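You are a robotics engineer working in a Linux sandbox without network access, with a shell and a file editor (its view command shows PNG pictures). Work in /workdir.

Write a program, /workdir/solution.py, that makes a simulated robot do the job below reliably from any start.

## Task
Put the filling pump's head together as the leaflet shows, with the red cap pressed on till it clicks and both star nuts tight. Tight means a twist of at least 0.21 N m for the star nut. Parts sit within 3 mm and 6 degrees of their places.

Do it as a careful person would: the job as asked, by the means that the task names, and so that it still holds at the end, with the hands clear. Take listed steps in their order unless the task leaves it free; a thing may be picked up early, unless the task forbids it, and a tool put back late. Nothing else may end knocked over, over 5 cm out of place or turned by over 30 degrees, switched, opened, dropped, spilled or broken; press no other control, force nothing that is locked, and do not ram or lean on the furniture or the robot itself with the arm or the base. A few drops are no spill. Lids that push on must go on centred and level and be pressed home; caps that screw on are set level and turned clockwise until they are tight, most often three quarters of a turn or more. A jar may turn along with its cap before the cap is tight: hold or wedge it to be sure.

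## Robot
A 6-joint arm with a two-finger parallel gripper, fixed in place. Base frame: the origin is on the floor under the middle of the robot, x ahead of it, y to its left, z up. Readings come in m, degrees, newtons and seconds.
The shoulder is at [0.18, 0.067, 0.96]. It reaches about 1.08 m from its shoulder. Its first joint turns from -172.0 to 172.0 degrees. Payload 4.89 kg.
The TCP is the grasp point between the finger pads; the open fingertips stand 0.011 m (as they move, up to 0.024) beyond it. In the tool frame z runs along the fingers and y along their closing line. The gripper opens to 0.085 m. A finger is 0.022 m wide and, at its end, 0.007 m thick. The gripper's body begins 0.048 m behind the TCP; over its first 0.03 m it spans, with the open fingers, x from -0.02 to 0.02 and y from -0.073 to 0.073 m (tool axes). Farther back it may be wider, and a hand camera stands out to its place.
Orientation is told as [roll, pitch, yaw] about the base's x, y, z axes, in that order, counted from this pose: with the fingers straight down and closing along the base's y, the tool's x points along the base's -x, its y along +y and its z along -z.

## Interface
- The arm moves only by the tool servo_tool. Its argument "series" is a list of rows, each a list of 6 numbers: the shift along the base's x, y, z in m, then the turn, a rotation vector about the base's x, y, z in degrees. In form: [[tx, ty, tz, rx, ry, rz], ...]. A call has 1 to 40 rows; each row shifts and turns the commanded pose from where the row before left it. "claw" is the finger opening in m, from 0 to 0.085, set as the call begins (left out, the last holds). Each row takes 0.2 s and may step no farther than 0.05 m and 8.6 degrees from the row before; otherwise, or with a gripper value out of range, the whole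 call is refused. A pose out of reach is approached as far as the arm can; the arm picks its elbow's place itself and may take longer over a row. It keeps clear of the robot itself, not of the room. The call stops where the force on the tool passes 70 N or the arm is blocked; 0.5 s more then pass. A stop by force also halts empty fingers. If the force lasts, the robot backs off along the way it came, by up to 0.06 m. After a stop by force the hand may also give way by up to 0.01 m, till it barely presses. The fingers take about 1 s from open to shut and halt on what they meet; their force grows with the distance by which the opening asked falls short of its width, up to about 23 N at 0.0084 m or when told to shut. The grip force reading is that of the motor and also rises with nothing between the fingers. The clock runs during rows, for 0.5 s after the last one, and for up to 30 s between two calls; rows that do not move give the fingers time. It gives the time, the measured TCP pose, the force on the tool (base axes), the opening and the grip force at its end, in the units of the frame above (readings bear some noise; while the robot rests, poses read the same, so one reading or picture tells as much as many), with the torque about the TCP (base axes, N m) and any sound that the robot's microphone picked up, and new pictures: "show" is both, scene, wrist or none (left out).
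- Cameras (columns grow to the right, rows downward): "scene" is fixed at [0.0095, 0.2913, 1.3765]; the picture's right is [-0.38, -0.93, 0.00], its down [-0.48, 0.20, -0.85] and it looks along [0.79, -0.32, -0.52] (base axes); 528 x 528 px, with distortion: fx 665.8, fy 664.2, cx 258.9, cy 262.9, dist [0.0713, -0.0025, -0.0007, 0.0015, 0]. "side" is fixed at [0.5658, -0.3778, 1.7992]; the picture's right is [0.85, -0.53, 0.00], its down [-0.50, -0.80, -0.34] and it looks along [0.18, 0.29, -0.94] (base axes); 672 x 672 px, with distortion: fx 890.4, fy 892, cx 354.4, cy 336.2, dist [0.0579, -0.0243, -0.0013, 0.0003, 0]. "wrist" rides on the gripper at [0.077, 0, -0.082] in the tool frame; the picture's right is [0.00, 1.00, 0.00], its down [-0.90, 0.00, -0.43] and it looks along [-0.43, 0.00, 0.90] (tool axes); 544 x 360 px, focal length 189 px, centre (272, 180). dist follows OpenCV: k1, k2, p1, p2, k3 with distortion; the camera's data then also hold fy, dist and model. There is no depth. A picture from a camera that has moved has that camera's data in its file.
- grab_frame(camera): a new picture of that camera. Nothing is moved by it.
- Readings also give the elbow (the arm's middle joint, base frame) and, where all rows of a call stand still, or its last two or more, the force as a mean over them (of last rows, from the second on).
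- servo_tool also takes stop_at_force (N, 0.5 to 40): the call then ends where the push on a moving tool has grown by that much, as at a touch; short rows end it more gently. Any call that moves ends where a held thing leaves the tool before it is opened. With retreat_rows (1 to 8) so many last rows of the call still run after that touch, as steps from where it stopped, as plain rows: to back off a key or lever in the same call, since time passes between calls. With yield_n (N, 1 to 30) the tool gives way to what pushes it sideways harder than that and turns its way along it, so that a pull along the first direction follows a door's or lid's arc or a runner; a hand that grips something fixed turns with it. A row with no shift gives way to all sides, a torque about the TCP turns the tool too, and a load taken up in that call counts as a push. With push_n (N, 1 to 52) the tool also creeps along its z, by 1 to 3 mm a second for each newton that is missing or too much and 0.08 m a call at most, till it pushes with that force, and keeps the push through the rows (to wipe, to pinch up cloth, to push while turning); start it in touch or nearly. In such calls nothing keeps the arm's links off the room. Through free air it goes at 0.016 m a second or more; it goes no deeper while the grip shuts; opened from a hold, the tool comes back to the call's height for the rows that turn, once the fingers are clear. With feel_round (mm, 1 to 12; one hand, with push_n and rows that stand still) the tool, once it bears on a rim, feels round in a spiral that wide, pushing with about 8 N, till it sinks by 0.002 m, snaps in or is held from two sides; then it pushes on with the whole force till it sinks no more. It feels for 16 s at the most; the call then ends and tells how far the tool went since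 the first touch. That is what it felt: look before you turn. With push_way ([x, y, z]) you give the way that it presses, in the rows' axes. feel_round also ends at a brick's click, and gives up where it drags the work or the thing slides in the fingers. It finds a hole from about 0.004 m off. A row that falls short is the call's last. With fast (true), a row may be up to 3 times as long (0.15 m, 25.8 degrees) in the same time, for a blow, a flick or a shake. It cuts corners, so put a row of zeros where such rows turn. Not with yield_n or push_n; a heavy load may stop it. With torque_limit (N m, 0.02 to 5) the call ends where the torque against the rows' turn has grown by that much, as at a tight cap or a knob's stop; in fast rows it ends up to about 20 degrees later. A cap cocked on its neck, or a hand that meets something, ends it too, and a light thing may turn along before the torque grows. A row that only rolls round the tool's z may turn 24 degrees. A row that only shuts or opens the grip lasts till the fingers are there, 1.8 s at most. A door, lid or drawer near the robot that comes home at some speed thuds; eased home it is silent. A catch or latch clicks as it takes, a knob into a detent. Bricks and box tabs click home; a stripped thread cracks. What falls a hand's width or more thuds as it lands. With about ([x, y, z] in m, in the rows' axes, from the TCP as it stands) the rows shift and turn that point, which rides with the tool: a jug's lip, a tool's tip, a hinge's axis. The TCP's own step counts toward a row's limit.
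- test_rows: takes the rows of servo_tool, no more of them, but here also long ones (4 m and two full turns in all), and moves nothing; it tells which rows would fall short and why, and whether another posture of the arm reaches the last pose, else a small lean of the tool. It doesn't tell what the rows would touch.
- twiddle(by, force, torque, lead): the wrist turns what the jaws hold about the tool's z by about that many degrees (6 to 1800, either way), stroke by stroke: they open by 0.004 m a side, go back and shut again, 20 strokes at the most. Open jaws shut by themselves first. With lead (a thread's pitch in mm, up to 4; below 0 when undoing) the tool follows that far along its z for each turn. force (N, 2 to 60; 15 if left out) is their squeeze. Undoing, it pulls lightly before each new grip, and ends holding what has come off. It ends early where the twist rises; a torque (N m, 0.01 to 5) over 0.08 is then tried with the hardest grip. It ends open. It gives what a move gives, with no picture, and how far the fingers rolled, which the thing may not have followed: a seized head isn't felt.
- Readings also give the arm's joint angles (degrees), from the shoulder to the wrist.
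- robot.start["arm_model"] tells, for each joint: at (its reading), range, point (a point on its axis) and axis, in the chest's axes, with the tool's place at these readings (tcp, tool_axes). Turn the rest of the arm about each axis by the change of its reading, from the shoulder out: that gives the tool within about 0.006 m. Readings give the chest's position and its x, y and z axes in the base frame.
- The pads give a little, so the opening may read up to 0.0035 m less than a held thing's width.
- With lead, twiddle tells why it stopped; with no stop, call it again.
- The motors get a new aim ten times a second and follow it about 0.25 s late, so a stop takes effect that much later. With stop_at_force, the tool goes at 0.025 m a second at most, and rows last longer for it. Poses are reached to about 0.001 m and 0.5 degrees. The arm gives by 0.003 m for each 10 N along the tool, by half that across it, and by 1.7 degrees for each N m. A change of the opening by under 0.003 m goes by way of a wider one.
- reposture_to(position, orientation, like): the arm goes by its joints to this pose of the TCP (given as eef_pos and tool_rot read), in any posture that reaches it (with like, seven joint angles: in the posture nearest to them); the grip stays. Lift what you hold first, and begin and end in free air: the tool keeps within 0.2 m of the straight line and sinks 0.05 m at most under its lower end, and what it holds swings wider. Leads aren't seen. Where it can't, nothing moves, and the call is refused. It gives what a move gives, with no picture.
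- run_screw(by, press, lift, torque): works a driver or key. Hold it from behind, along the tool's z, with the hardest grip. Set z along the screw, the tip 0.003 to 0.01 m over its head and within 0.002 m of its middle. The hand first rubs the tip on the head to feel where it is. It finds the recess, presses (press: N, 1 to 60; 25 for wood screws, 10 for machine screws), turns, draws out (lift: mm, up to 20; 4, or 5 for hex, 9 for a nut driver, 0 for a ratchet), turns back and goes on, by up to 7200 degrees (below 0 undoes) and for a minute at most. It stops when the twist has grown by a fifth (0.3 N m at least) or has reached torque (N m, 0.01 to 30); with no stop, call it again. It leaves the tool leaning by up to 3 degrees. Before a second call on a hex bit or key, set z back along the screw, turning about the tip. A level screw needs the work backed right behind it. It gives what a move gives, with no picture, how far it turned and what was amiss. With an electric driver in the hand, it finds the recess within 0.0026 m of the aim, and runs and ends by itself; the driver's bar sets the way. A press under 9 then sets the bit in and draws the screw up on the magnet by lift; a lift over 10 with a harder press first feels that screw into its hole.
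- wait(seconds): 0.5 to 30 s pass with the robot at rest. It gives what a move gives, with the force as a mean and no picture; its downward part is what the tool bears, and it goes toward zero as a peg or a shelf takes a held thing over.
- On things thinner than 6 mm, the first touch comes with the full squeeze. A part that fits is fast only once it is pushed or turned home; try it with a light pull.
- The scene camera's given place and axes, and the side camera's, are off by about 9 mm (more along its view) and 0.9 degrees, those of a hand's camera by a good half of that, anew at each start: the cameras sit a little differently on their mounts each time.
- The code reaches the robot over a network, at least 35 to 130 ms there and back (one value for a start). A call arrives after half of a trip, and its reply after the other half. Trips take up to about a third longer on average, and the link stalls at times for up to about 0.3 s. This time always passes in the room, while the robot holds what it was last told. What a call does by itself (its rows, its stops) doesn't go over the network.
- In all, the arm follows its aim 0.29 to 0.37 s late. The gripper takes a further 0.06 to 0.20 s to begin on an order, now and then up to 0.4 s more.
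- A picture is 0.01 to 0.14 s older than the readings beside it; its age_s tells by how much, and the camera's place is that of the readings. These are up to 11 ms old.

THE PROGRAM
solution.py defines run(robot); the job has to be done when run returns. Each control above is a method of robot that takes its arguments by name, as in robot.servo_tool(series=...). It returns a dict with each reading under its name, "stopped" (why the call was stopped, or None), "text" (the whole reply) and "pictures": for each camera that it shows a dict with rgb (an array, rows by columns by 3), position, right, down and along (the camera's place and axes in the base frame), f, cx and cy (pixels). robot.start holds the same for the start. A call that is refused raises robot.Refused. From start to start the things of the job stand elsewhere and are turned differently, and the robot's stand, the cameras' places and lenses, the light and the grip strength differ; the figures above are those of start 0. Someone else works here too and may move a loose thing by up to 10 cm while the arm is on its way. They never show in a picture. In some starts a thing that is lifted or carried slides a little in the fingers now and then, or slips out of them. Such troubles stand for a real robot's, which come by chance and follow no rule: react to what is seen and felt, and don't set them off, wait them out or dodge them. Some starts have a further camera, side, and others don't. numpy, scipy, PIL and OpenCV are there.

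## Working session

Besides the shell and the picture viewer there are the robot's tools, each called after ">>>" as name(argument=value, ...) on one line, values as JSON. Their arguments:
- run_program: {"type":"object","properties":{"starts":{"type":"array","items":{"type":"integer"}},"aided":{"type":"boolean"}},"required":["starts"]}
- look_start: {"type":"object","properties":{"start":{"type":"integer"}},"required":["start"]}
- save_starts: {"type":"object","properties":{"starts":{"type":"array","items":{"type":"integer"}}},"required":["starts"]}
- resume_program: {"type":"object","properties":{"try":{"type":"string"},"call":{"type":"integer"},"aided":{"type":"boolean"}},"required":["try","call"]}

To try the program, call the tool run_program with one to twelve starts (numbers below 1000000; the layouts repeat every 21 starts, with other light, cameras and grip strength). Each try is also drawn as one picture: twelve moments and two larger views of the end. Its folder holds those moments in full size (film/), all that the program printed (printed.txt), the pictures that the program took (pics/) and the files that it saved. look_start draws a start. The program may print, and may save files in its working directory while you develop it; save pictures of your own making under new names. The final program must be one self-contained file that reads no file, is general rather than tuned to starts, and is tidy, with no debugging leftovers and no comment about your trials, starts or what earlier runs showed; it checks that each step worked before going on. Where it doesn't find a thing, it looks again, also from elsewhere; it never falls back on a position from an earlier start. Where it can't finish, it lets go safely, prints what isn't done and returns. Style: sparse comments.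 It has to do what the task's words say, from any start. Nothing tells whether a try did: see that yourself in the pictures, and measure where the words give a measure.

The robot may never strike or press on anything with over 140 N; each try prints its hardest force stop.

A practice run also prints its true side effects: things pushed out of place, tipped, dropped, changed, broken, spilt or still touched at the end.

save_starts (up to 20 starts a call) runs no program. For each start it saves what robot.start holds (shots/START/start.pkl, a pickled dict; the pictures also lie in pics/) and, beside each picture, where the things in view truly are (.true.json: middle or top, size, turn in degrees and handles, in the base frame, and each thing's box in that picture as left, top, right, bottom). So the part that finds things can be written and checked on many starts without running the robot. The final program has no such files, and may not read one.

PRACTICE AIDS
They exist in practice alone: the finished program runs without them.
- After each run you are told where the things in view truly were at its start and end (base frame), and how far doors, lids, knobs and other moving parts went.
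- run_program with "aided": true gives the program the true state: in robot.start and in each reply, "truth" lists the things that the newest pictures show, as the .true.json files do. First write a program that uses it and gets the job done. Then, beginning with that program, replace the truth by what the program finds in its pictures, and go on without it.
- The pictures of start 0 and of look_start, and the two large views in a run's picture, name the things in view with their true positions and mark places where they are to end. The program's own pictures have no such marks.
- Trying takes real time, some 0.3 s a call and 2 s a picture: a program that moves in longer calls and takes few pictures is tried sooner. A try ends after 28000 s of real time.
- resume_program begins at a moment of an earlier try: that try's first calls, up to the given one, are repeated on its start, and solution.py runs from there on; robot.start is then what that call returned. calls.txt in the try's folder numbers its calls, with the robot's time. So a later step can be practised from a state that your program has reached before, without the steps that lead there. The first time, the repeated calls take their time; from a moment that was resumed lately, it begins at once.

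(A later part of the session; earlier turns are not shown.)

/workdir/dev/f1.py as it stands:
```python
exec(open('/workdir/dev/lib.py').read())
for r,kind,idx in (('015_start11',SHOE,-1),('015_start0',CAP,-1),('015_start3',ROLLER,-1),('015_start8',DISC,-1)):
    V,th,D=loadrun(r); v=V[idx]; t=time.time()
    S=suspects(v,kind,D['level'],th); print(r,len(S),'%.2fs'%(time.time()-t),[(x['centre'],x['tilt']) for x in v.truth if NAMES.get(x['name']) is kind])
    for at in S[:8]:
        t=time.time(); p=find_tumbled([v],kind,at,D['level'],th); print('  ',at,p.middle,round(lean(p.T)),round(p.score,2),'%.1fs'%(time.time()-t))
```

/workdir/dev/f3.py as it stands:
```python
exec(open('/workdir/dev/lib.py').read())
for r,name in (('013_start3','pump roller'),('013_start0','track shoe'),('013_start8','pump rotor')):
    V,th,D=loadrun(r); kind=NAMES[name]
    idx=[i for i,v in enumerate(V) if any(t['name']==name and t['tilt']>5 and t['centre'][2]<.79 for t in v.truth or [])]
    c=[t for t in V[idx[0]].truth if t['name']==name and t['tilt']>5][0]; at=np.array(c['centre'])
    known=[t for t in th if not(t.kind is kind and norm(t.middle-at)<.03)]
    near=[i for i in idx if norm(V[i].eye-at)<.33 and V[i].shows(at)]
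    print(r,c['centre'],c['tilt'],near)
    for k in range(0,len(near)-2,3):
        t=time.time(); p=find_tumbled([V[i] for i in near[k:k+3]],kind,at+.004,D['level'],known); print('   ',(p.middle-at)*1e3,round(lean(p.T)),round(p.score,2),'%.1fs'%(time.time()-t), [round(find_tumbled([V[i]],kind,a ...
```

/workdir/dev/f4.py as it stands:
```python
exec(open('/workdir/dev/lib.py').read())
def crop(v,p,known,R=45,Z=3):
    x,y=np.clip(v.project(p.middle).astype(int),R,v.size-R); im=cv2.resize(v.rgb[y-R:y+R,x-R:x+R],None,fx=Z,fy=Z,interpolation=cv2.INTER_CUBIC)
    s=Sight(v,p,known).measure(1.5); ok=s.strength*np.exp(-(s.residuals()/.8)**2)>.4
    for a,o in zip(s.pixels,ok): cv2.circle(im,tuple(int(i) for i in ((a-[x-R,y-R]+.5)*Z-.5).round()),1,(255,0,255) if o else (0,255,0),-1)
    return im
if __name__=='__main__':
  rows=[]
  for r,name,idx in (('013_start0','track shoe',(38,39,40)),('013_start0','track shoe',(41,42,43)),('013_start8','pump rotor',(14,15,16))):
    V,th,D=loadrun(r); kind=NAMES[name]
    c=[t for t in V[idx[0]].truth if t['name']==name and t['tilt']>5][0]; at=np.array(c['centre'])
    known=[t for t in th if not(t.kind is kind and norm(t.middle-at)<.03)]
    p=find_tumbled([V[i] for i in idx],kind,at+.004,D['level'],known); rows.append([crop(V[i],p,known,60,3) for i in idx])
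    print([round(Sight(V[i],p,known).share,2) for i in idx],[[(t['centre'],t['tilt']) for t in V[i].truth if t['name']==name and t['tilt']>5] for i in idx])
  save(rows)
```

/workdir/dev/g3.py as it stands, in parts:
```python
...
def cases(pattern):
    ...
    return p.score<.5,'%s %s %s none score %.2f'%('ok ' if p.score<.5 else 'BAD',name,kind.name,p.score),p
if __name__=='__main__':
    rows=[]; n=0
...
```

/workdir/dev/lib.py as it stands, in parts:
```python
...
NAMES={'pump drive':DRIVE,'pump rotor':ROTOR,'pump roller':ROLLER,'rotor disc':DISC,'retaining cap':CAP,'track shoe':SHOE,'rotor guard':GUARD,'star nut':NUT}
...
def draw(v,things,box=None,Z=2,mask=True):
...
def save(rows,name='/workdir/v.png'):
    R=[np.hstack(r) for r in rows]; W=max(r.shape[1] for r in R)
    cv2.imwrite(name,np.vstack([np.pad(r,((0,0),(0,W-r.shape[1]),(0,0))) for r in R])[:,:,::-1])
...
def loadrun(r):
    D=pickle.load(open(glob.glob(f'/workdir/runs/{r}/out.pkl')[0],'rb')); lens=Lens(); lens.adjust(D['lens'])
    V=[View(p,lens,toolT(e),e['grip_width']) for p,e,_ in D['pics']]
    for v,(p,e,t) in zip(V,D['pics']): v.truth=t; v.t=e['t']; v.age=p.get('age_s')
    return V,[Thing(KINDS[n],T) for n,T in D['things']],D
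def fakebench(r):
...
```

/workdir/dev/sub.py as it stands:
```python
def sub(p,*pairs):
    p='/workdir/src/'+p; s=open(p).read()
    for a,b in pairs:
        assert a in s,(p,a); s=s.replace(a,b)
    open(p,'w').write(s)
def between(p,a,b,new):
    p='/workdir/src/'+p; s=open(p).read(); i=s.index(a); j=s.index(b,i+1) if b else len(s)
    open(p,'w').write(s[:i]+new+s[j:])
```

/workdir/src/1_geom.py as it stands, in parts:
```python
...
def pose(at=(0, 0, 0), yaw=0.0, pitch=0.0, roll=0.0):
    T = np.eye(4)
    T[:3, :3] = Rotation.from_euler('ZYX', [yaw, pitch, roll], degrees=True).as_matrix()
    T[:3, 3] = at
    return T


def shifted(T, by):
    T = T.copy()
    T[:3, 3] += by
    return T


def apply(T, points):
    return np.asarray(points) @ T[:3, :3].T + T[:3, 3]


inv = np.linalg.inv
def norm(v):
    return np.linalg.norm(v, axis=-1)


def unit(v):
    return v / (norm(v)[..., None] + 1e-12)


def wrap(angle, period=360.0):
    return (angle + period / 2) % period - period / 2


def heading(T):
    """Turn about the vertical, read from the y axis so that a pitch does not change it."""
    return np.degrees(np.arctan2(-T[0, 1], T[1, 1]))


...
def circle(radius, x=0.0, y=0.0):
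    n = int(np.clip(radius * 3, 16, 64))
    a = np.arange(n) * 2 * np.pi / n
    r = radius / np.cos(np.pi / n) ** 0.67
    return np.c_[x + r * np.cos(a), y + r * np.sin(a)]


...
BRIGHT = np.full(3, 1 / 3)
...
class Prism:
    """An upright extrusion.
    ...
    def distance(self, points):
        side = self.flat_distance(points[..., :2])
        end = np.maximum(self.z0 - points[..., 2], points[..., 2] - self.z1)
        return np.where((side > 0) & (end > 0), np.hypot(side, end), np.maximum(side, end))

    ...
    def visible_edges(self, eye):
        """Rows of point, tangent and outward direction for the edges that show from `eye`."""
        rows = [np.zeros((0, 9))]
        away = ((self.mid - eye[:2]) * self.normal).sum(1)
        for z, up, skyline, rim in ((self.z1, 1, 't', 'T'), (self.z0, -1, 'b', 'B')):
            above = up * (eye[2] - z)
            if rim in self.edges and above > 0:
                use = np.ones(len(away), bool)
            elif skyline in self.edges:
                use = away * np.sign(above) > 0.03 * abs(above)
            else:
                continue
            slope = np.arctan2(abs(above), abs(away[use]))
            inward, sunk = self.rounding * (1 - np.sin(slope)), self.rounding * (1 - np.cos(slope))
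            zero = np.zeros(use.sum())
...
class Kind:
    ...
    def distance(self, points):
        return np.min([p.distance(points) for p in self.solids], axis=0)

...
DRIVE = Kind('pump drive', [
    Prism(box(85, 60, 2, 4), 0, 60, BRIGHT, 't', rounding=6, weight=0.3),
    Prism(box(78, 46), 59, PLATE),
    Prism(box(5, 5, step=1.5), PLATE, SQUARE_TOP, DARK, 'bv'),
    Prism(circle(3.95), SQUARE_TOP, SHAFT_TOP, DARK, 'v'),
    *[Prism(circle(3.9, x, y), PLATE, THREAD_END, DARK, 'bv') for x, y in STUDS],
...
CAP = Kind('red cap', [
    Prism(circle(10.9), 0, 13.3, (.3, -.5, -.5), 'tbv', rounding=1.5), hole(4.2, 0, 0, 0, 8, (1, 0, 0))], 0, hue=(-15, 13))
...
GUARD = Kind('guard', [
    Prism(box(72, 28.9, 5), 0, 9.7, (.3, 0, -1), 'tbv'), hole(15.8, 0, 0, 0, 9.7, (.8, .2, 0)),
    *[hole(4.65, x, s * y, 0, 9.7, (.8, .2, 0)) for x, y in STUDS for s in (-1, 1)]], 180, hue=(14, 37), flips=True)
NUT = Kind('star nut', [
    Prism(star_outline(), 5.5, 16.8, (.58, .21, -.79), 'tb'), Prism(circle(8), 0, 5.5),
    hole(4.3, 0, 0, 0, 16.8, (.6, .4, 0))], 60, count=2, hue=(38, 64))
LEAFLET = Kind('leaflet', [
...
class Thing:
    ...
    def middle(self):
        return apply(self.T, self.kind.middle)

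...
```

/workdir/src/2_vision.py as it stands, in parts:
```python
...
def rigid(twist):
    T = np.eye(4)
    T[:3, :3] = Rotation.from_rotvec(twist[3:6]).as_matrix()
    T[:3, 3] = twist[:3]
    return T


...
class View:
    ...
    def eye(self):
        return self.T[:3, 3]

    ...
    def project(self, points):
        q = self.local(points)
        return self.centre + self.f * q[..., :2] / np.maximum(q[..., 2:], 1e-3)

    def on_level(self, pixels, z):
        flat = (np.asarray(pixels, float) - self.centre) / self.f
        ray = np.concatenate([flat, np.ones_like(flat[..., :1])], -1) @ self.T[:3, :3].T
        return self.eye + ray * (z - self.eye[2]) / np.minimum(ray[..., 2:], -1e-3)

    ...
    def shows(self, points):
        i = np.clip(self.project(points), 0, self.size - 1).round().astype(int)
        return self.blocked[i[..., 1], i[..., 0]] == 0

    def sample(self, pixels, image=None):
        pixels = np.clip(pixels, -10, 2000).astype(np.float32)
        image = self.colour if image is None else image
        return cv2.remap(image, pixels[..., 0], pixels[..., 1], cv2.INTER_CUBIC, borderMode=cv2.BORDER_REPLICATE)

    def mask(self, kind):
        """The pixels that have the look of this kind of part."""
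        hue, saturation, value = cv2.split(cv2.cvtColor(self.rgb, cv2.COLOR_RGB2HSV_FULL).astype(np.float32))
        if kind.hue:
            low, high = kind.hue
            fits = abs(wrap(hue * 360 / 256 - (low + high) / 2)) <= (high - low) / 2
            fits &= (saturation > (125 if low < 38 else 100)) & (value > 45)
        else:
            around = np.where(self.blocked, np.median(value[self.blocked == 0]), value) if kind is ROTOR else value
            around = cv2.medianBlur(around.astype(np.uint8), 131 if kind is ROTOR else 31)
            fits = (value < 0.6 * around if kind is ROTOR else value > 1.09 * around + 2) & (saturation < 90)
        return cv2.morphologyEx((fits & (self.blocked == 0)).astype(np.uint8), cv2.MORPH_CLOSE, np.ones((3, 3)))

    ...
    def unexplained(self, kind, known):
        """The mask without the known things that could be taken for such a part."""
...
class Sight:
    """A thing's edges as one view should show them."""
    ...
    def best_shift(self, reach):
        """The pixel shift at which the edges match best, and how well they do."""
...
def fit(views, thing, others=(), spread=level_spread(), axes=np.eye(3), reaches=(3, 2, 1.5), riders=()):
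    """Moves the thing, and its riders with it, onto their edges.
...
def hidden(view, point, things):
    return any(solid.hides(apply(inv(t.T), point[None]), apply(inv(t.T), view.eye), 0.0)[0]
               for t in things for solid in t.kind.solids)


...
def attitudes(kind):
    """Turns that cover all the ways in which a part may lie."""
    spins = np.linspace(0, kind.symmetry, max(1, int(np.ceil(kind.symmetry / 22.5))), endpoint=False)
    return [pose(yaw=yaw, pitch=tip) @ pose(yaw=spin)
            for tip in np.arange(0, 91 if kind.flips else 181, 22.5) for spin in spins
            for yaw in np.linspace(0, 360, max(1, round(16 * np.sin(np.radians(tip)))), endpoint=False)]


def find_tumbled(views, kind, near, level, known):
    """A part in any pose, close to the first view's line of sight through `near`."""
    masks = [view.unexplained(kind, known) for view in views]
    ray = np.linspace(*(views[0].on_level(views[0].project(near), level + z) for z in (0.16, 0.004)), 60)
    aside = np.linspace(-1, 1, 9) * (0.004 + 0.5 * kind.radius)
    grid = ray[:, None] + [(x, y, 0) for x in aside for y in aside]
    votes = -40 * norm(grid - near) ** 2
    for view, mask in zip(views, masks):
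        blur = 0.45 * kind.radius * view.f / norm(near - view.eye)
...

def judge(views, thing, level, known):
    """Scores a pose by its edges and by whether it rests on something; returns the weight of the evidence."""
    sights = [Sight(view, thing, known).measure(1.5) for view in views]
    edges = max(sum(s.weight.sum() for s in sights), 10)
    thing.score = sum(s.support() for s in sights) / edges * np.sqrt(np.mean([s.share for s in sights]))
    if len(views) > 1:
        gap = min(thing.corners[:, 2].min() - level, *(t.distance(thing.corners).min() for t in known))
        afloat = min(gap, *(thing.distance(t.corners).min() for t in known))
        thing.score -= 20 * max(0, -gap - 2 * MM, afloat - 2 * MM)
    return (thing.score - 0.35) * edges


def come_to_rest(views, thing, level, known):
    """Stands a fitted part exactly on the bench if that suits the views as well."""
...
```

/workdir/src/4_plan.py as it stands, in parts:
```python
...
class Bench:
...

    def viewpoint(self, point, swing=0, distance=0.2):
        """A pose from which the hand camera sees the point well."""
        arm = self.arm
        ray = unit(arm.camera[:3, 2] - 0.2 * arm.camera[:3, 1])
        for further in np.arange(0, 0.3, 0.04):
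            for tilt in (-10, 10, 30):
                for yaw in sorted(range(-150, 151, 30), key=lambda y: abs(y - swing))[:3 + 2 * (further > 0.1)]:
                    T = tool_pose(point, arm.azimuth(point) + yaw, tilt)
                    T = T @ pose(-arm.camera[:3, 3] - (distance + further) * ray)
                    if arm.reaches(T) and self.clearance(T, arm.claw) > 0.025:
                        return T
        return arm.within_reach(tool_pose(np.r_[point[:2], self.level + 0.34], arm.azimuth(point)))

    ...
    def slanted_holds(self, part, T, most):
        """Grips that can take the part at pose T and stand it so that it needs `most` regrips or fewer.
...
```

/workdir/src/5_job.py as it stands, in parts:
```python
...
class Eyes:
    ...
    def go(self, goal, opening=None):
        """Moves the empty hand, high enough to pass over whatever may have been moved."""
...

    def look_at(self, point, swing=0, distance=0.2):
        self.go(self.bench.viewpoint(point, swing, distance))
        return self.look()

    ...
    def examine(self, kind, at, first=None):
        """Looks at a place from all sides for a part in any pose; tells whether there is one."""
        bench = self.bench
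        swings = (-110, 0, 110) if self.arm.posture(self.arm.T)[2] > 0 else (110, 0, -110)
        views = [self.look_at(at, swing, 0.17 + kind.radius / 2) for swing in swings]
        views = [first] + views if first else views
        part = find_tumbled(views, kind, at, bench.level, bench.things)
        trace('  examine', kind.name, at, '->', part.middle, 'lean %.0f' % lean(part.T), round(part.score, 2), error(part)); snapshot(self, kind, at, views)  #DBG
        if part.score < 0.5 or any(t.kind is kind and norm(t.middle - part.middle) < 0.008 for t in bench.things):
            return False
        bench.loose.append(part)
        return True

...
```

View /workdir/v.png

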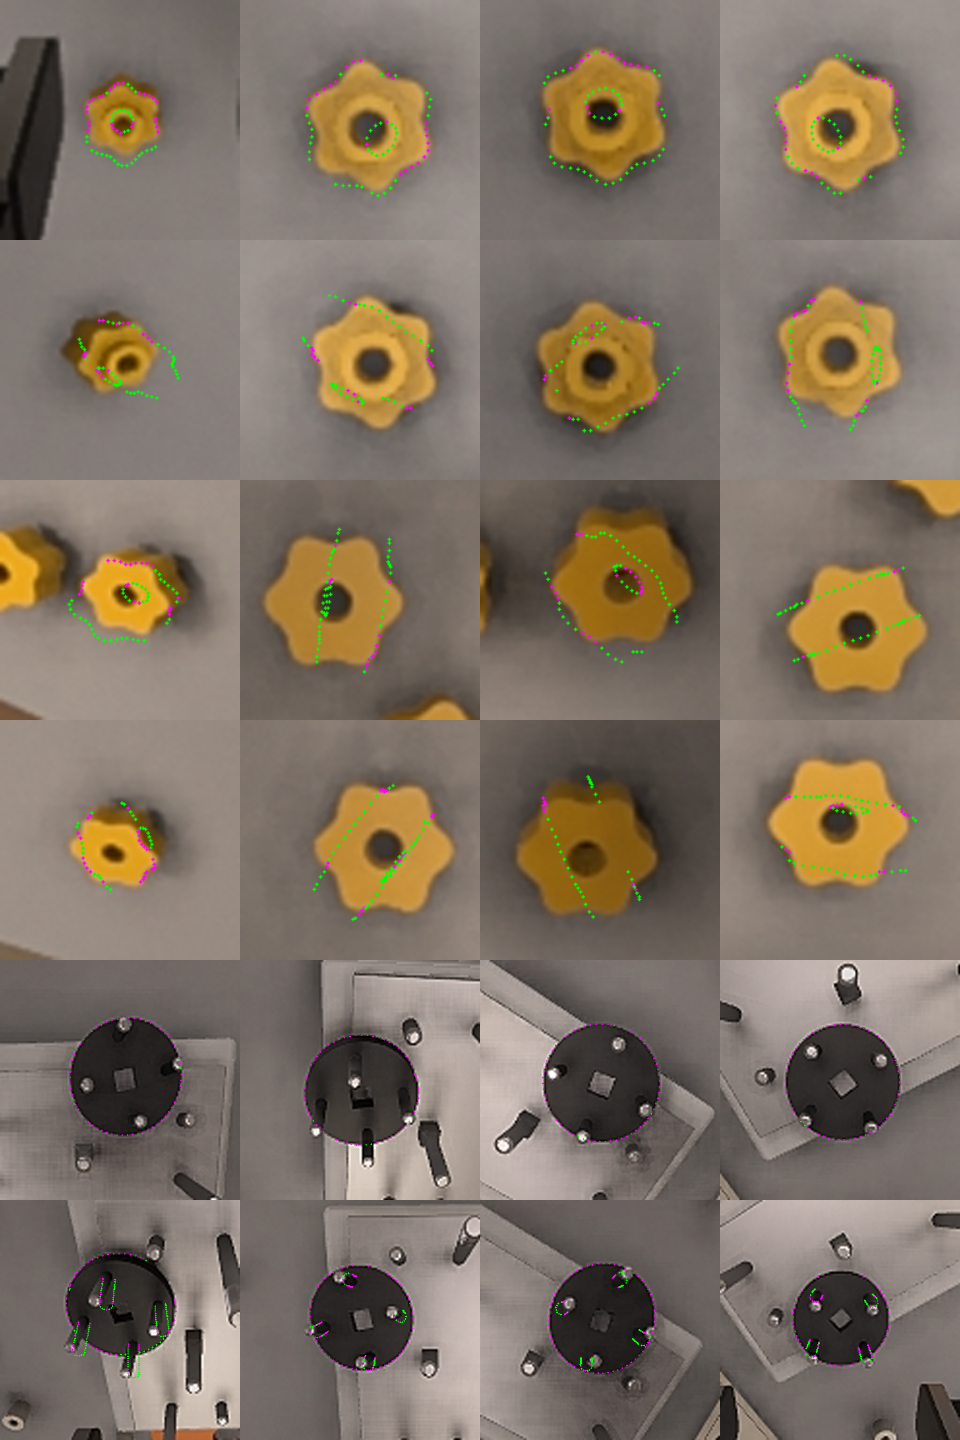

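```bash
cd /workdir && cat > dev/h1.py <<'E'
exec(open('/workdir/dev/lib.py').read())
import collections
for d in sorted(glob.glob('/workdir/runs/01[356]_*')):
    if not os.path.exists(d+'/out.pkl'): continue
    V,th,D=loadrun(d.split('/')[-1]); H=collections.defaultdict(list)
    for v in V[4:]:
        hsv=cv2.cvtColor(v.rgb,cv2.COLOR_RGB2HSV_FULL).astype(float)
        for t in v.truth or []:
            k=NAMES.get(t['name'])
            if k in (NUT,GUARD,CAP) and t['centre'][2]<.76:
                P=pose(t['centre'],t['yaw']); pts={NUT:[(.01,0,.008),(-.01,0,.008),(0,.01,.008),(0,-.01,.008)],GUARD:[(.035,0,.005),(-.035,0,.005)],CAP:[(0,0,.006)]}[k]
                for p in apply(P,pts):
                    if v.shows(p) and norm(p-v.eye)<.35 and not hidden(v,p,[x for x in th if x.kind is DRIVE]):
                        x,y=v.project(p).round().astype(int); h,s,val=hsv[y,x]
                        if s>90 and -30<wrap(h*360/256)<70: H[k.name].append((wrap(h*360/256),s))
    print(d[-11:],*['%s h%s s%s'%(k,np.percentile(np.array(h)[:,0],[3,50,97]).round(),np.percentile(np.array(h)[:,1],[3]).round()) for k,h in sorted(H.items())])
E
python dev/h1.py
```

```text
/013_start0 guard h[22. 24. 27.] s[128.] red cap h[6. 6. 7.] s[169.] star nut h[38. 39. 41.] s[173.]
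/013_start1 guard h[24. 25. 27.] s[119.] red cap h[6. 6. 6.] s[168.] star nut h[39. 41. 42.] s[177.]
013_start10 guard h[22. 25. 27.] s[130.] red cap h[6. 6. 7.] s[176.] star nut h[41. 42. 44.] s[160.]
013_start11 guard h[24. 24. 30.] s[125.] red cap h[6. 6. 6.] s[185.] star nut h[42. 45. 49.] s[193.]
013_start12 guard h[24. 24. 27.] s[122.] red cap h[4. 6. 6.] s[181.] star nut h[41. 44. 44.] s[172.]
013_start13 guard h[23. 27. 28.] s[142.] red cap h[6. 6. 7.] s[167.] star nut h[39. 41. 42.] s[171.]
/013_start3 guard h[17. 25. 27.] s[107.] red cap h[3. 4. 5.] s[141.] star nut h[39. 41. 42.] s[180.]
/013_start4 guard h[25. 25. 27.] s[124.] red cap h[6. 6. 7.] s[183.] star nut h[41. 42. 44.] s[168.]
/013_start5 guard h[22. 25. 27.] s[142.] red cap h[6. 6. 6.] s[195.] star nut h[38. 40. 42.] s[172.]
/013_start6 guard h[24. 25. 27.] s[138.] red cap h[7. 7. 8.] s[183.] star nut h[41. 42. 44.] s[192.]
/013_start7 guard h[23. 25. 27.] s[120.] red cap h[4. 6. 6.] s[169.] star nut h[41. 42. 44.] s[190.]
/013_start8 guard h[26. 28. 30.] s[133.] red cap h[7. 7. 7.] s[162.] star nut h[42. 46. 50.] s[162.]
/015_start0 guard h[22. 25. 25.] s[159.] red cap h[6. 7. 7.] s[188.] star nut h[38. 39. 41.] s[173.]
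015_start11 guard h[24. 27. 32.] s[123.] red cap h[6. 6. 6.] s[186.] star nut h[41. 44. 53.] s[179.]
/015_start3 guard h[23. 25. 27.] s[144.] red cap h[3. 4. 5.] s[151.] star nut h[40. 41. 42.] s[178.]
/015_start8 guard h[27. 28. 31.] s[120.] red cap h[7. 7. 7.] s[165.] star nut h[42. 45. 51.] s[154.]
016_start14 guard h[20. 24. 27.] s[126.] red cap h[4. 6. 6.] s[165.] star nut h[38. 41. 42.] s[159.]
016_start16 guard h[25. 28. 30.] s[97.] red cap h[4. 6. 6.] s[159.] star nut h[44. 46. 51.] s[143.]
016_start20 guard h[21. 24. 25.] s[125.] red cap h[6. 6. 7.] s[159.] star nut h[37. 39. 41.] s[182.]
/016_start9 guard h[20. 22. 25.] s[125.] red cap h[4. 6. 6.] s[167.] star nut h[38. 39. 41.] s[180.]
```

```bash
cd /workdir && python - <<'E'
exec(open('dev/sub.py').read())
sub('1_geom.py',("hue=(14, 37)","hue=(14, 34)"),("hue=(38, 64)","hue=(34, 62)"))
sub('2_vision.py',("(125 if low < 38 else 100)","(122 if low < 90 else 100)"))
between('2_vision.py',"def find_tumbled(","def judge(",'''class Silhouettes:
    """Matches a part's main body with the patches of its look near a place."""

    def __init__(self, views, kind, near, level, known):
        masks = [view.unexplained(kind, known) for view in views]
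        ray = np.linspace(*(views[0].on_level(views[0].project(near), level + z) for z in (0.16, 0.004)), 60)
        aside = np.linspace(-1, 1, 9) * (0.004 + 0.5 * kind.radius)
        grid = ray[:, None] + [(x, y, 0) for x in aside for y in aside]
        votes = -40 * norm(grid - near) ** 2
        for view, mask in zip(views, masks):
            blur = 0.45 * kind.radius * view.f / norm(near - view.eye)
            votes += view.sample(view.project(grid), cv2.GaussianBlur(mask.astype(np.float32), (0, 0), blur))
        self.centre, self.windows = grid.reshape(-1, 3)[votes.argmax()], []
        for view, mask in zip(views, masks):
            zoom = 16 / (kind.radius * view.f / norm(self.centre - view.eye))
            warp = np.c_[zoom * np.eye(2), 40 - zoom * view.project(self.centre)]
            gain = cv2.blur(mask.astype(np.float32) - 0.35 * (1 - 0.7 * view.blocked), (int(1 / zoom) + 1,) * 2)
            self.windows.append((view, warp, cv2.warpAffine(gain, warp, (80, 80), borderValue=-0.1)))
        body = kind.prisms[0]
        rim = body.outline[::2] - body.centre
        self.shell = np.vstack([np.c_[rim, np.full(len(rim), z * (body.z1 - body.z0))] for z in (-0.5, 0.5)])
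        self.offset, self.kind = pose(-np.r_[body.centre, (body.z0 + body.z1) / 2]), kind

    def overlap(self, T):
        total, points = 0.0, apply(T, self.shell)
        for view, warp, gain in self.windows:
            pixels = np.clip(view.project(points) @ warp[:, :2] + warp[:, 2], -200, 300)
            outline = cv2.convexHull((16 * pixels).astype(np.int32))
            total += (gain * cv2.fillConvexPoly(np.zeros_like(gain), outline, 1, shift=4)).sum()
        return total

    def candidates(self, count, rounds):
        """Things in the poses that cover the patches best, each bettered by random steps."""
        chance, found = np.random.default_rng(0), []
        for T in sorted((shifted(T, self.centre) for T in attitudes(self.kind)), key=self.overlap)[-count:]:
            best = self.overlap(T)
            for size in np.geomspace(0.2, 0.04, rounds):
                step = chance.normal(size=6) * size * np.repeat([0.7 * self.kind.radius, 1], 3) * (chance.random(6) < 0.5)
                trial = shifted(T @ rigid(step * [0, 0, 0, 1, 1, 1]), step[:3])
                best, T = max((best, T), (self.overlap(trial), trial), key=lambda pair: pair[0])
            found += [Thing(self.kind, shifted(T, 0) @ self.offset)]
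        return found


def align(views, thing, known):
    """Shifts a thing to where its edges match best in all views; returns the weight of the evidence."""
    pull, stiffness, evidence = np.zeros(3), 0.02 * np.eye(3), 0.0
    for view in views:
        sight, line = Sight(view, thing, known), view.eye - thing.middle
        score, shift = sight.best_shift(int(np.clip((0.003 + 0.1 * thing.kind.radius) * view.f / norm(line), 3, 20)))
        across = max(score, 0) * sight.share * (np.eye(3) - np.outer(unit(line), unit(line)))
        pull += across @ (view.on_level(view.project(thing.middle) + shift, thing.middle[2]) - thing.middle)
        stiffness += across
        evidence += (score - 0.2) * sight.weight.sum()
    thing.T = shifted(thing.T, np.linalg.solve(stiffness, pull))
    return evidence


def find_tumbled(views, kind, near, level, known):
    """A part in any pose, close to the first view's line of sight through `near`."""
    def best_of(things, count):
        things = sorted(things, key=lambda thing: align(views, thing, known))[-count:]
        return [fit(views, t, known, [0.01] * 3 + [0.2] * 3, reaches=(5, 3, 2, 1.5)) for t in things]

    def evidence(thing):
        return judge(views, thing, level, known)

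    shape, several = Silhouettes(views, kind, near, level, known), len(views) > 1
    best = max(best_of(shape.candidates(*((40, 60) if several else (12, 30))), 10 if several else 3), key=evidence)
    if several:
        body = best.T @ inv(shape.offset)
        spins = np.linspace(0, kind.symmetry, 8 if 0 < kind.symmetry < 180 else 1, endpoint=False)
        twins = [Thing(kind, body @ pose(yaw=spin, roll=flip) @ shape.offset) for spin in spins for flip in (0, 180)]
        best = max([best] + best_of(twins[0::2], 2) + best_of(twins[1::2], 2), key=evidence)
    return come_to_rest(views, best, level, known)


''')
sub('2_vision.py',("found += [Thing(self.kind, shifted(T, 0) @ self.offset)]","found.append(Thing(self.kind, T @ self.offset))"))
sub('4_plan.py',("def viewpoint(self, point, swing=0, distance=0.2):","def viewpoint(self, point, swing=0, distance=0.2, tilts=(-10, 10, 30)):"),
("for tilt in (-10, 10, 30):","for tilt in tilts:"))
sub('5_job.py',("""    def look_at(self, point, swing=0, distance=0.2):
        self.go(self.bench.viewpoint(point, swing, distance))""","""    def look_at(self, point, *how):
        self.go(self.bench.viewpoint(point, *how))"""),
("self.look_at(at, swing, 0.17 + kind.radius / 2)","self.look_at(at, swing, 0.17 + kind.radius / 2, (12, -5, 30))"))
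E
python dev/g3.py '016*'; python dev/f3.py; python dev/f1.py
```

```text
BAD 016_start14:2 red cap err [-1.4 -0.8  5.3] lean 54/0 score 0.63 1.6s
ok  016_start14:3 track shoe err [-1.7 -0.4 -0.5] lean 0/0 score 0.59 2.6s
BAD 016_start14:5 star nut err [-1.6 -0.8  0.5] lean 4/180 score 0.77 1.7s
BAD 016_start14:6 star nut err [-0.9 -0.5  0.4] lean 3/180 score 0.75 1.6s
ok  016_start16:0 roller err [-0.4 -1.3  0.5] lean 87/90 score 0.59 1.8s
ok  016_start16:1 roller err [-0.3 -1.4  0.5] lean 88/90 score 0.58 1.8s
BAD 016_start9:5 red cap err [0.6 0.9 6.2] lean 55/0 score 0.61 1.1s
BAD 016_start9:6 guard err [0.5 0.3 0.9] lean 89/90 score 0.49 3.1s
BAD 016_start9:8 guard err [0.3 0.7 0.5] lean 89/90 score 0.48 3.2s
ok  016_start9:9 guard err [0.5 0.4 0.5] lean 89/90 score 0.55 3.0s
39 cases
013_start3 [0.422, -0.342, 0.748] 90 [37, 38, 41]
    [-0.64 -0.46  0.67] 88 0.78 1.0s [np.float64(0.79), np.float64(0.76), np.float64(0.79)]
013_start0 [0.865, -0.183, 0.774] 12 [38, 39, 40, 41, 42, 43, 46]
    [-0.09  0.39 -0.48] 13 0.58 1.8s [np.float64(0.57), np.float64(0.44), np.float64(0.47)]
    [-0.91  0.6  -0.36] 13 0.61 1.8s [np.float64(0.64), np.float64(0.47), np.float64(0.52)]
013_start8 [0.5, -0.49, 0.764] 10 [14, 15, 16, 17, 19, 20, 24]
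    [ 0.6   0.33 -0.27] 11 0.75 2.2s [np.float64(0.53), np.float64(0.41), np.float64(0.87)]
    [ 0.83  0.4  -0.44] 10 0.75 2.1s [np.float64(0.83), np.float64(0.37), np.float64(0.83)]
015_start11 1 0.01s [([0.458, -0.703, 0.83], 0), ([0.357, -0.82, 0.768], 0)]
   [ 0.36 -0.82  0.77] [ 0.36 -0.82  0.77] 0 0.9 0.2s
015_start0 1 0.00s [([0.904, -0.295, 0.747], 0)]
   [ 0.9  -0.3   0.75] [ 0.9  -0.3   0.75] 17 0.93 0.1s
015_start3 13 0.02s [([0.382, -0.508, 0.75], 0), ([0.356, -0.207, 0.75], 0), ([0.445, -0.405, 0.75], 0), ([0.635, -0.393, 0.75], 0)]
   [ 0.61 -0.54  0.81] [ 0.61 -0.53  0.8 ] 12 0.16 0.1s
   [ 0.6  -0.6   0.81] [ 0.6 -0.6  0.8] 80 0.39 0.1s
   [ 0.52 -0.59  0.81] [ 0.51 -0.59  0.81] 10 0.23 0.1s
   [ 0.5  -0.84  0.75] [ 0.5  -0.84  0.75] 77 0.29 0.1s
   [ 0.65 -0.84  0.75] [ 0.65 -0.84  0.75] 88 0.56 0.1s
   [ 0.45 -0.84  0.75] [ 0.44 -0.83  0.75] 41 0.35 0.1s
   [ 0.5  -0.6   0.81] [ 0.51 -0.59  0.8 ] 11 0.2 0.1s
   [ 0.66 -0.89  0.75] [ 0.66 -0.89  0.75] 76 0.33 0.1s
015_start8 2 0.01s [([0.446, -0.555, 0.744], 0)]
   [ 0.45 -0.55  0.74] [ 0.45 -0.55  0.75] 5 0.91 0.2s
   [ 0.77 -0.54  0.74] [ 0.78 -0.55  0.76] 42 0.41 0.1s
```

```bash
cd /workdir && python - <<'E'
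exec(open('dev/sub.py').read())
sub('1_geom.py',("Prism(circle(8), 0, 5.5),","Prism(circle(8), 0, 5.5, BRIGHT, 'B'),"),
("if rim in self.edges and above > 0:","if rim in self.edges and above > 0.2 * norm(eye):"))
sub('2_vision.py',("""        twins = [Thing(kind, body @ pose(yaw=spin, roll=flip) @ shape.offset) for spin in spins for flip in (0, 180)]
        best = max([best] + best_of(twins[0::2], 2) + best_of(twins[1::2], 2), key=evidence)
""","""        for T, flip in product((body, pose(body[:3, 3], heading(body))), (0, 180)):
            twins = [Thing(kind, T @ pose(yaw=spin, roll=flip) @ shape.offset) for spin in spins]
            best = max(best, *best_of(twins, 2), key=evidence)
"""))
E
python dev/g3.py '016*'; python dev/f3.py
```

```text
ok  016_start14:3 track shoe err [-1.7 -0.4 -0.5] lean 0/0 score 0.58 2.5s
ok  016_start9:6 guard err [0.9 0.3 0.6] lean 89/90 score 0.54 3.0s
ok  016_start9:8 guard err [0.6 0.8 1.3] lean 89/90 score 0.53 3.1s
ok  016_start9:9 guard err [0.4 0.4 0.4] lean 89/90 score 0.58 3.0s
39 cases
013_start3 [0.422, -0.342, 0.748] 90 [37, 38, 41]
    [-2.04  0.55  4.11] 23 0.23 1.0s [np.float64(0.42), np.float64(0.86), np.float64(0.43)]
013_start0 [0.865, -0.183, 0.774] 12 [38, 39, 40, 41, 42, 43, 46]
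    [-0.09  0.39 -0.48] 13 0.58 1.9s [np.float64(0.57), np.float64(0.44), np.float64(0.47)]
    [-0.91  0.6  -0.36] 13 0.61 1.9s [np.float64(0.64), np.float64(0.44), np.float64(0.52)]
013_start8 [0.5, -0.49, 0.764] 10 [14, 15, 16, 17, 19, 20, 24]
    [ 0.6   0.33 -0.27] 11 0.75 2.6s [np.float64(0.53), np.float64(0.41), np.float64(0.87)]
    [ 0.83  0.4  -0.44] 10 0.75 2.6s [np.float64(0.83), np.float64(0.37), np.float64(0.83)]
```

View /workdir/v.png

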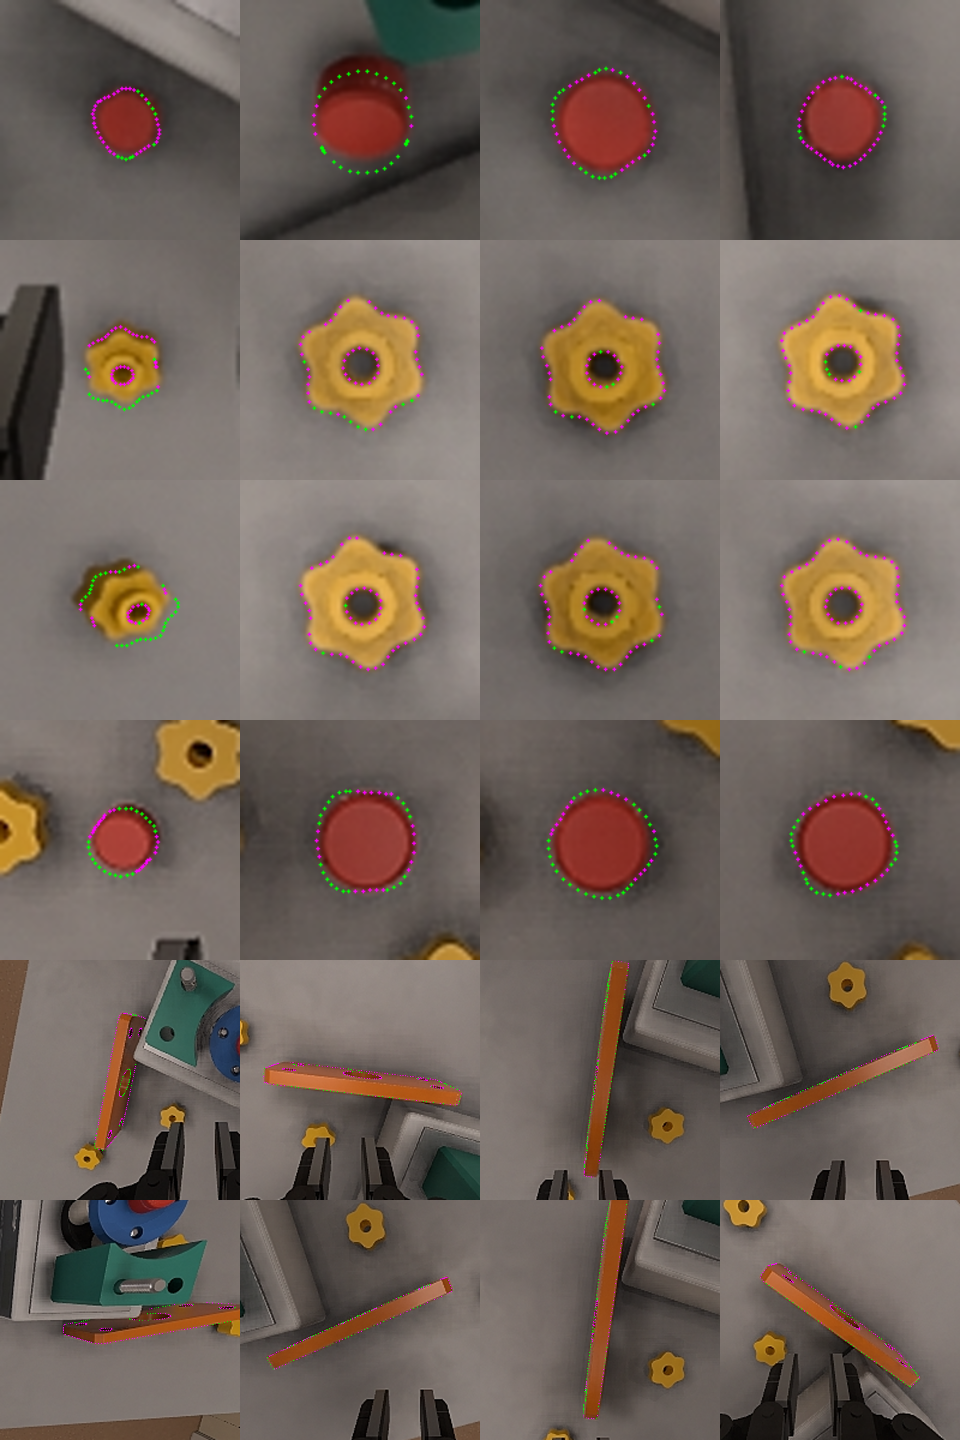

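```bash
cd /workdir && python - <<'E'
exec(open('dev/sub.py').read())
sub('1_geom.py',("if rim in self.edges and above > 0.2 * norm(eye):","if rim in self.edges and above > 0.2 * norm(eye) * (not self.solid):"))
between('2_vision.py',"""        body = best.T @ inv(shape.offset)
""","    return come_to_rest(views, best","""        centre = (best.T @ inv(shape.offset))[:3, 3]
        square = [shifted(T, centre) for T in attitudes(kind) if abs(T[2, :3]).max() > 0.99]
        best = max(best, *best_of([Thing(kind, T @ shape.offset) for T in square], 5), key=evidence)
        body = best.T @ inv(shape.offset)
        spins = np.linspace(0, kind.symmetry, 8 if 0 < kind.symmetry < 180 else 1, endpoint=False)
        for flip in (0, 180):
            twins = [Thing(kind, body @ pose(yaw=spin, roll=flip) @ shape.offset) for spin in spins]
            best = max(best, *best_of(twins, 2), key=evidence)
""")
E
python dev/g3.py '016*'; python dev/f3.py
```

```text
ok  016_start14:3 track shoe err [-1.7 -0.4 -0.5] lean 0/0 score 0.59 4.4s
ok  016_start9:6 guard err [0.9 0.3 0.6] lean 89/90 score 0.54 4.2s
ok  016_start9:8 guard err [0.6 0.8 1.3] lean 89/90 score 0.53 4.3s
ok  016_start9:9 guard err [0.4 0.4 0.4] lean 89/90 score 0.58 4.2s
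39 cases
013_start3 [0.422, -0.342, 0.748] 90 [37, 38, 41]
    [-0.64 -0.45  0.66] 88 0.85 1.1s [np.float64(0.93), np.float64(0.89), np.float64(0.94)]
013_start0 [0.865, -0.183, 0.774] 12 [38, 39, 40, 41, 42, 43, 46]
    [-0.15  0.42 -0.46] 13 0.57 2.7s [np.float64(0.57), np.float64(0.44), np.float64(0.47)]
    [-0.91  0.6  -0.36] 13 0.61 3.1s [np.float64(0.64), np.float64(0.44), np.float64(0.52)]
013_start8 [0.5, -0.49, 0.764] 10 [14, 15, 16, 17, 19, 20, 24]
    [ 0.6   0.33 -0.27] 11 0.75 2.7s [np.float64(0.53), np.float64(0.41), np.float64(0.87)]
    [ 0.83  0.4  -0.44] 10 0.75 2.6s [np.float64(0.83), np.float64(0.37), np.float64(0.83)]
```

```bash
cd /workdir && cat > dev/e5.py <<'E'
exec(open('/workdir/dev/g3.py').read().split("if __name__")[0])
cs=[c for c in cases('016_start16') if c[6]]
name,views,kind,at,level,known,tr=cs[1]; part=find_tumbled(views,kind,at,level,known)
V,a,b=fakebench('016_start16'); a.attains=lambda T: True; b.loose.append(part)
print(apply(inv(b.drive.T),part.middle), (inv(b.drive.T)@part.T)[:3,2], b.drive.distance(part.corners).min())
t=time.time(); print(len(list(b.slanted_holds(part,part.T,1))),time.time()-t)
save([[draw(v,[part],Z=1) for v in views[:2]],[draw(v,[part],Z=1) for v in views[2:4]]])
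E
python dev/e5.py
```

```text
Traceback (most recent call last):
  File "/workdir/dev/e5.py", line 1, in <module>
    exec(open('/workdir/dev/g3.py').read().split("if __name__")[0])
    ~~~~^^^^^^^^^^^^^^^^^^^^^^^^^^^^^^^^^^^^^^^^^^^^^^^^^^^^^^^^^^^
  File "<string>", line 2
    exec(open('/workdir/dev/f4.py').read().split('\n',1)[1].split("
                                                                  ^
SyntaxError: unterminated string literal (detected at line 2)
```

View /workdir/v.png

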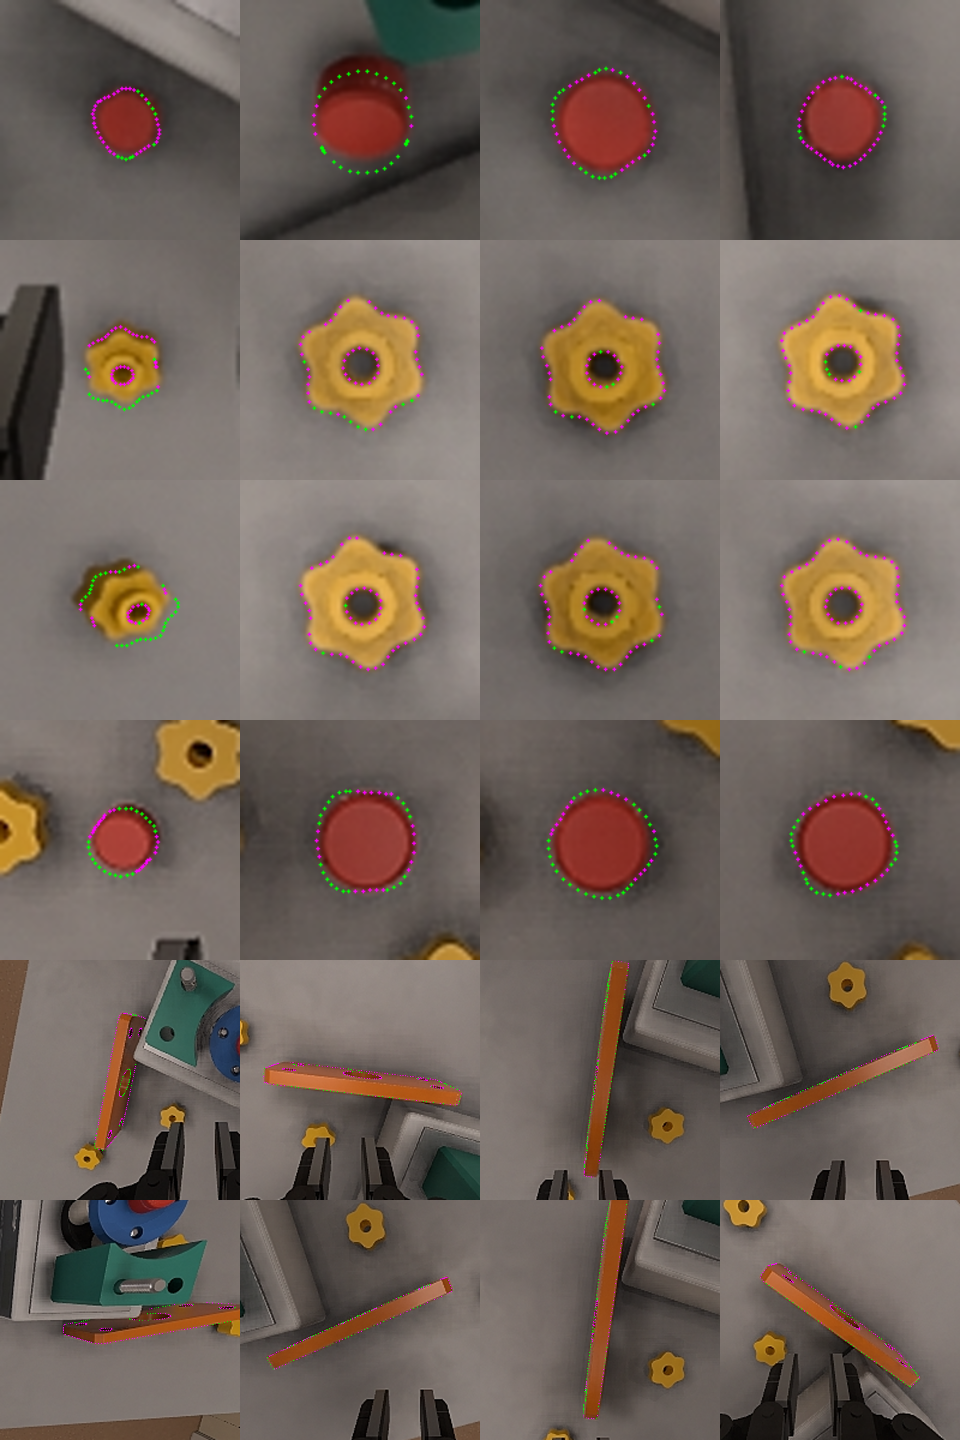

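```bash
cd /workdir && python - <<'E'
f4=open('dev/f4.py').read().split('\n',1)[1].split("if __name__")[0]
g3=open('dev/g3.py').read().split('\n',2)[2]
a,b=g3.split("if __name__=='__main__':")
open('dev/lib.py','a').write(f4+a)
open('dev/g3.py','w').write("exec(open('/workdir/dev/lib.py').read())\nif 1:"+b)
s=open('dev/e5.py').read().split('\n',1)[1]
open('dev/e5.py','w').write("exec(open('/workdir/dev/lib.py').read())\n"+s.replace("save([[draw(v,[part],Z=1) for v in views[:2]],[draw(v,[part],Z=1) for v in views[2:4]]])","save([[crop(v,part,known,45,3) for v in views]])"))
E
python dev/e5.py
```

```text
[-0.01 -0.07  0.01] [0.25 0.97 0.  ] 0.0
0 3.5657970905303955
```

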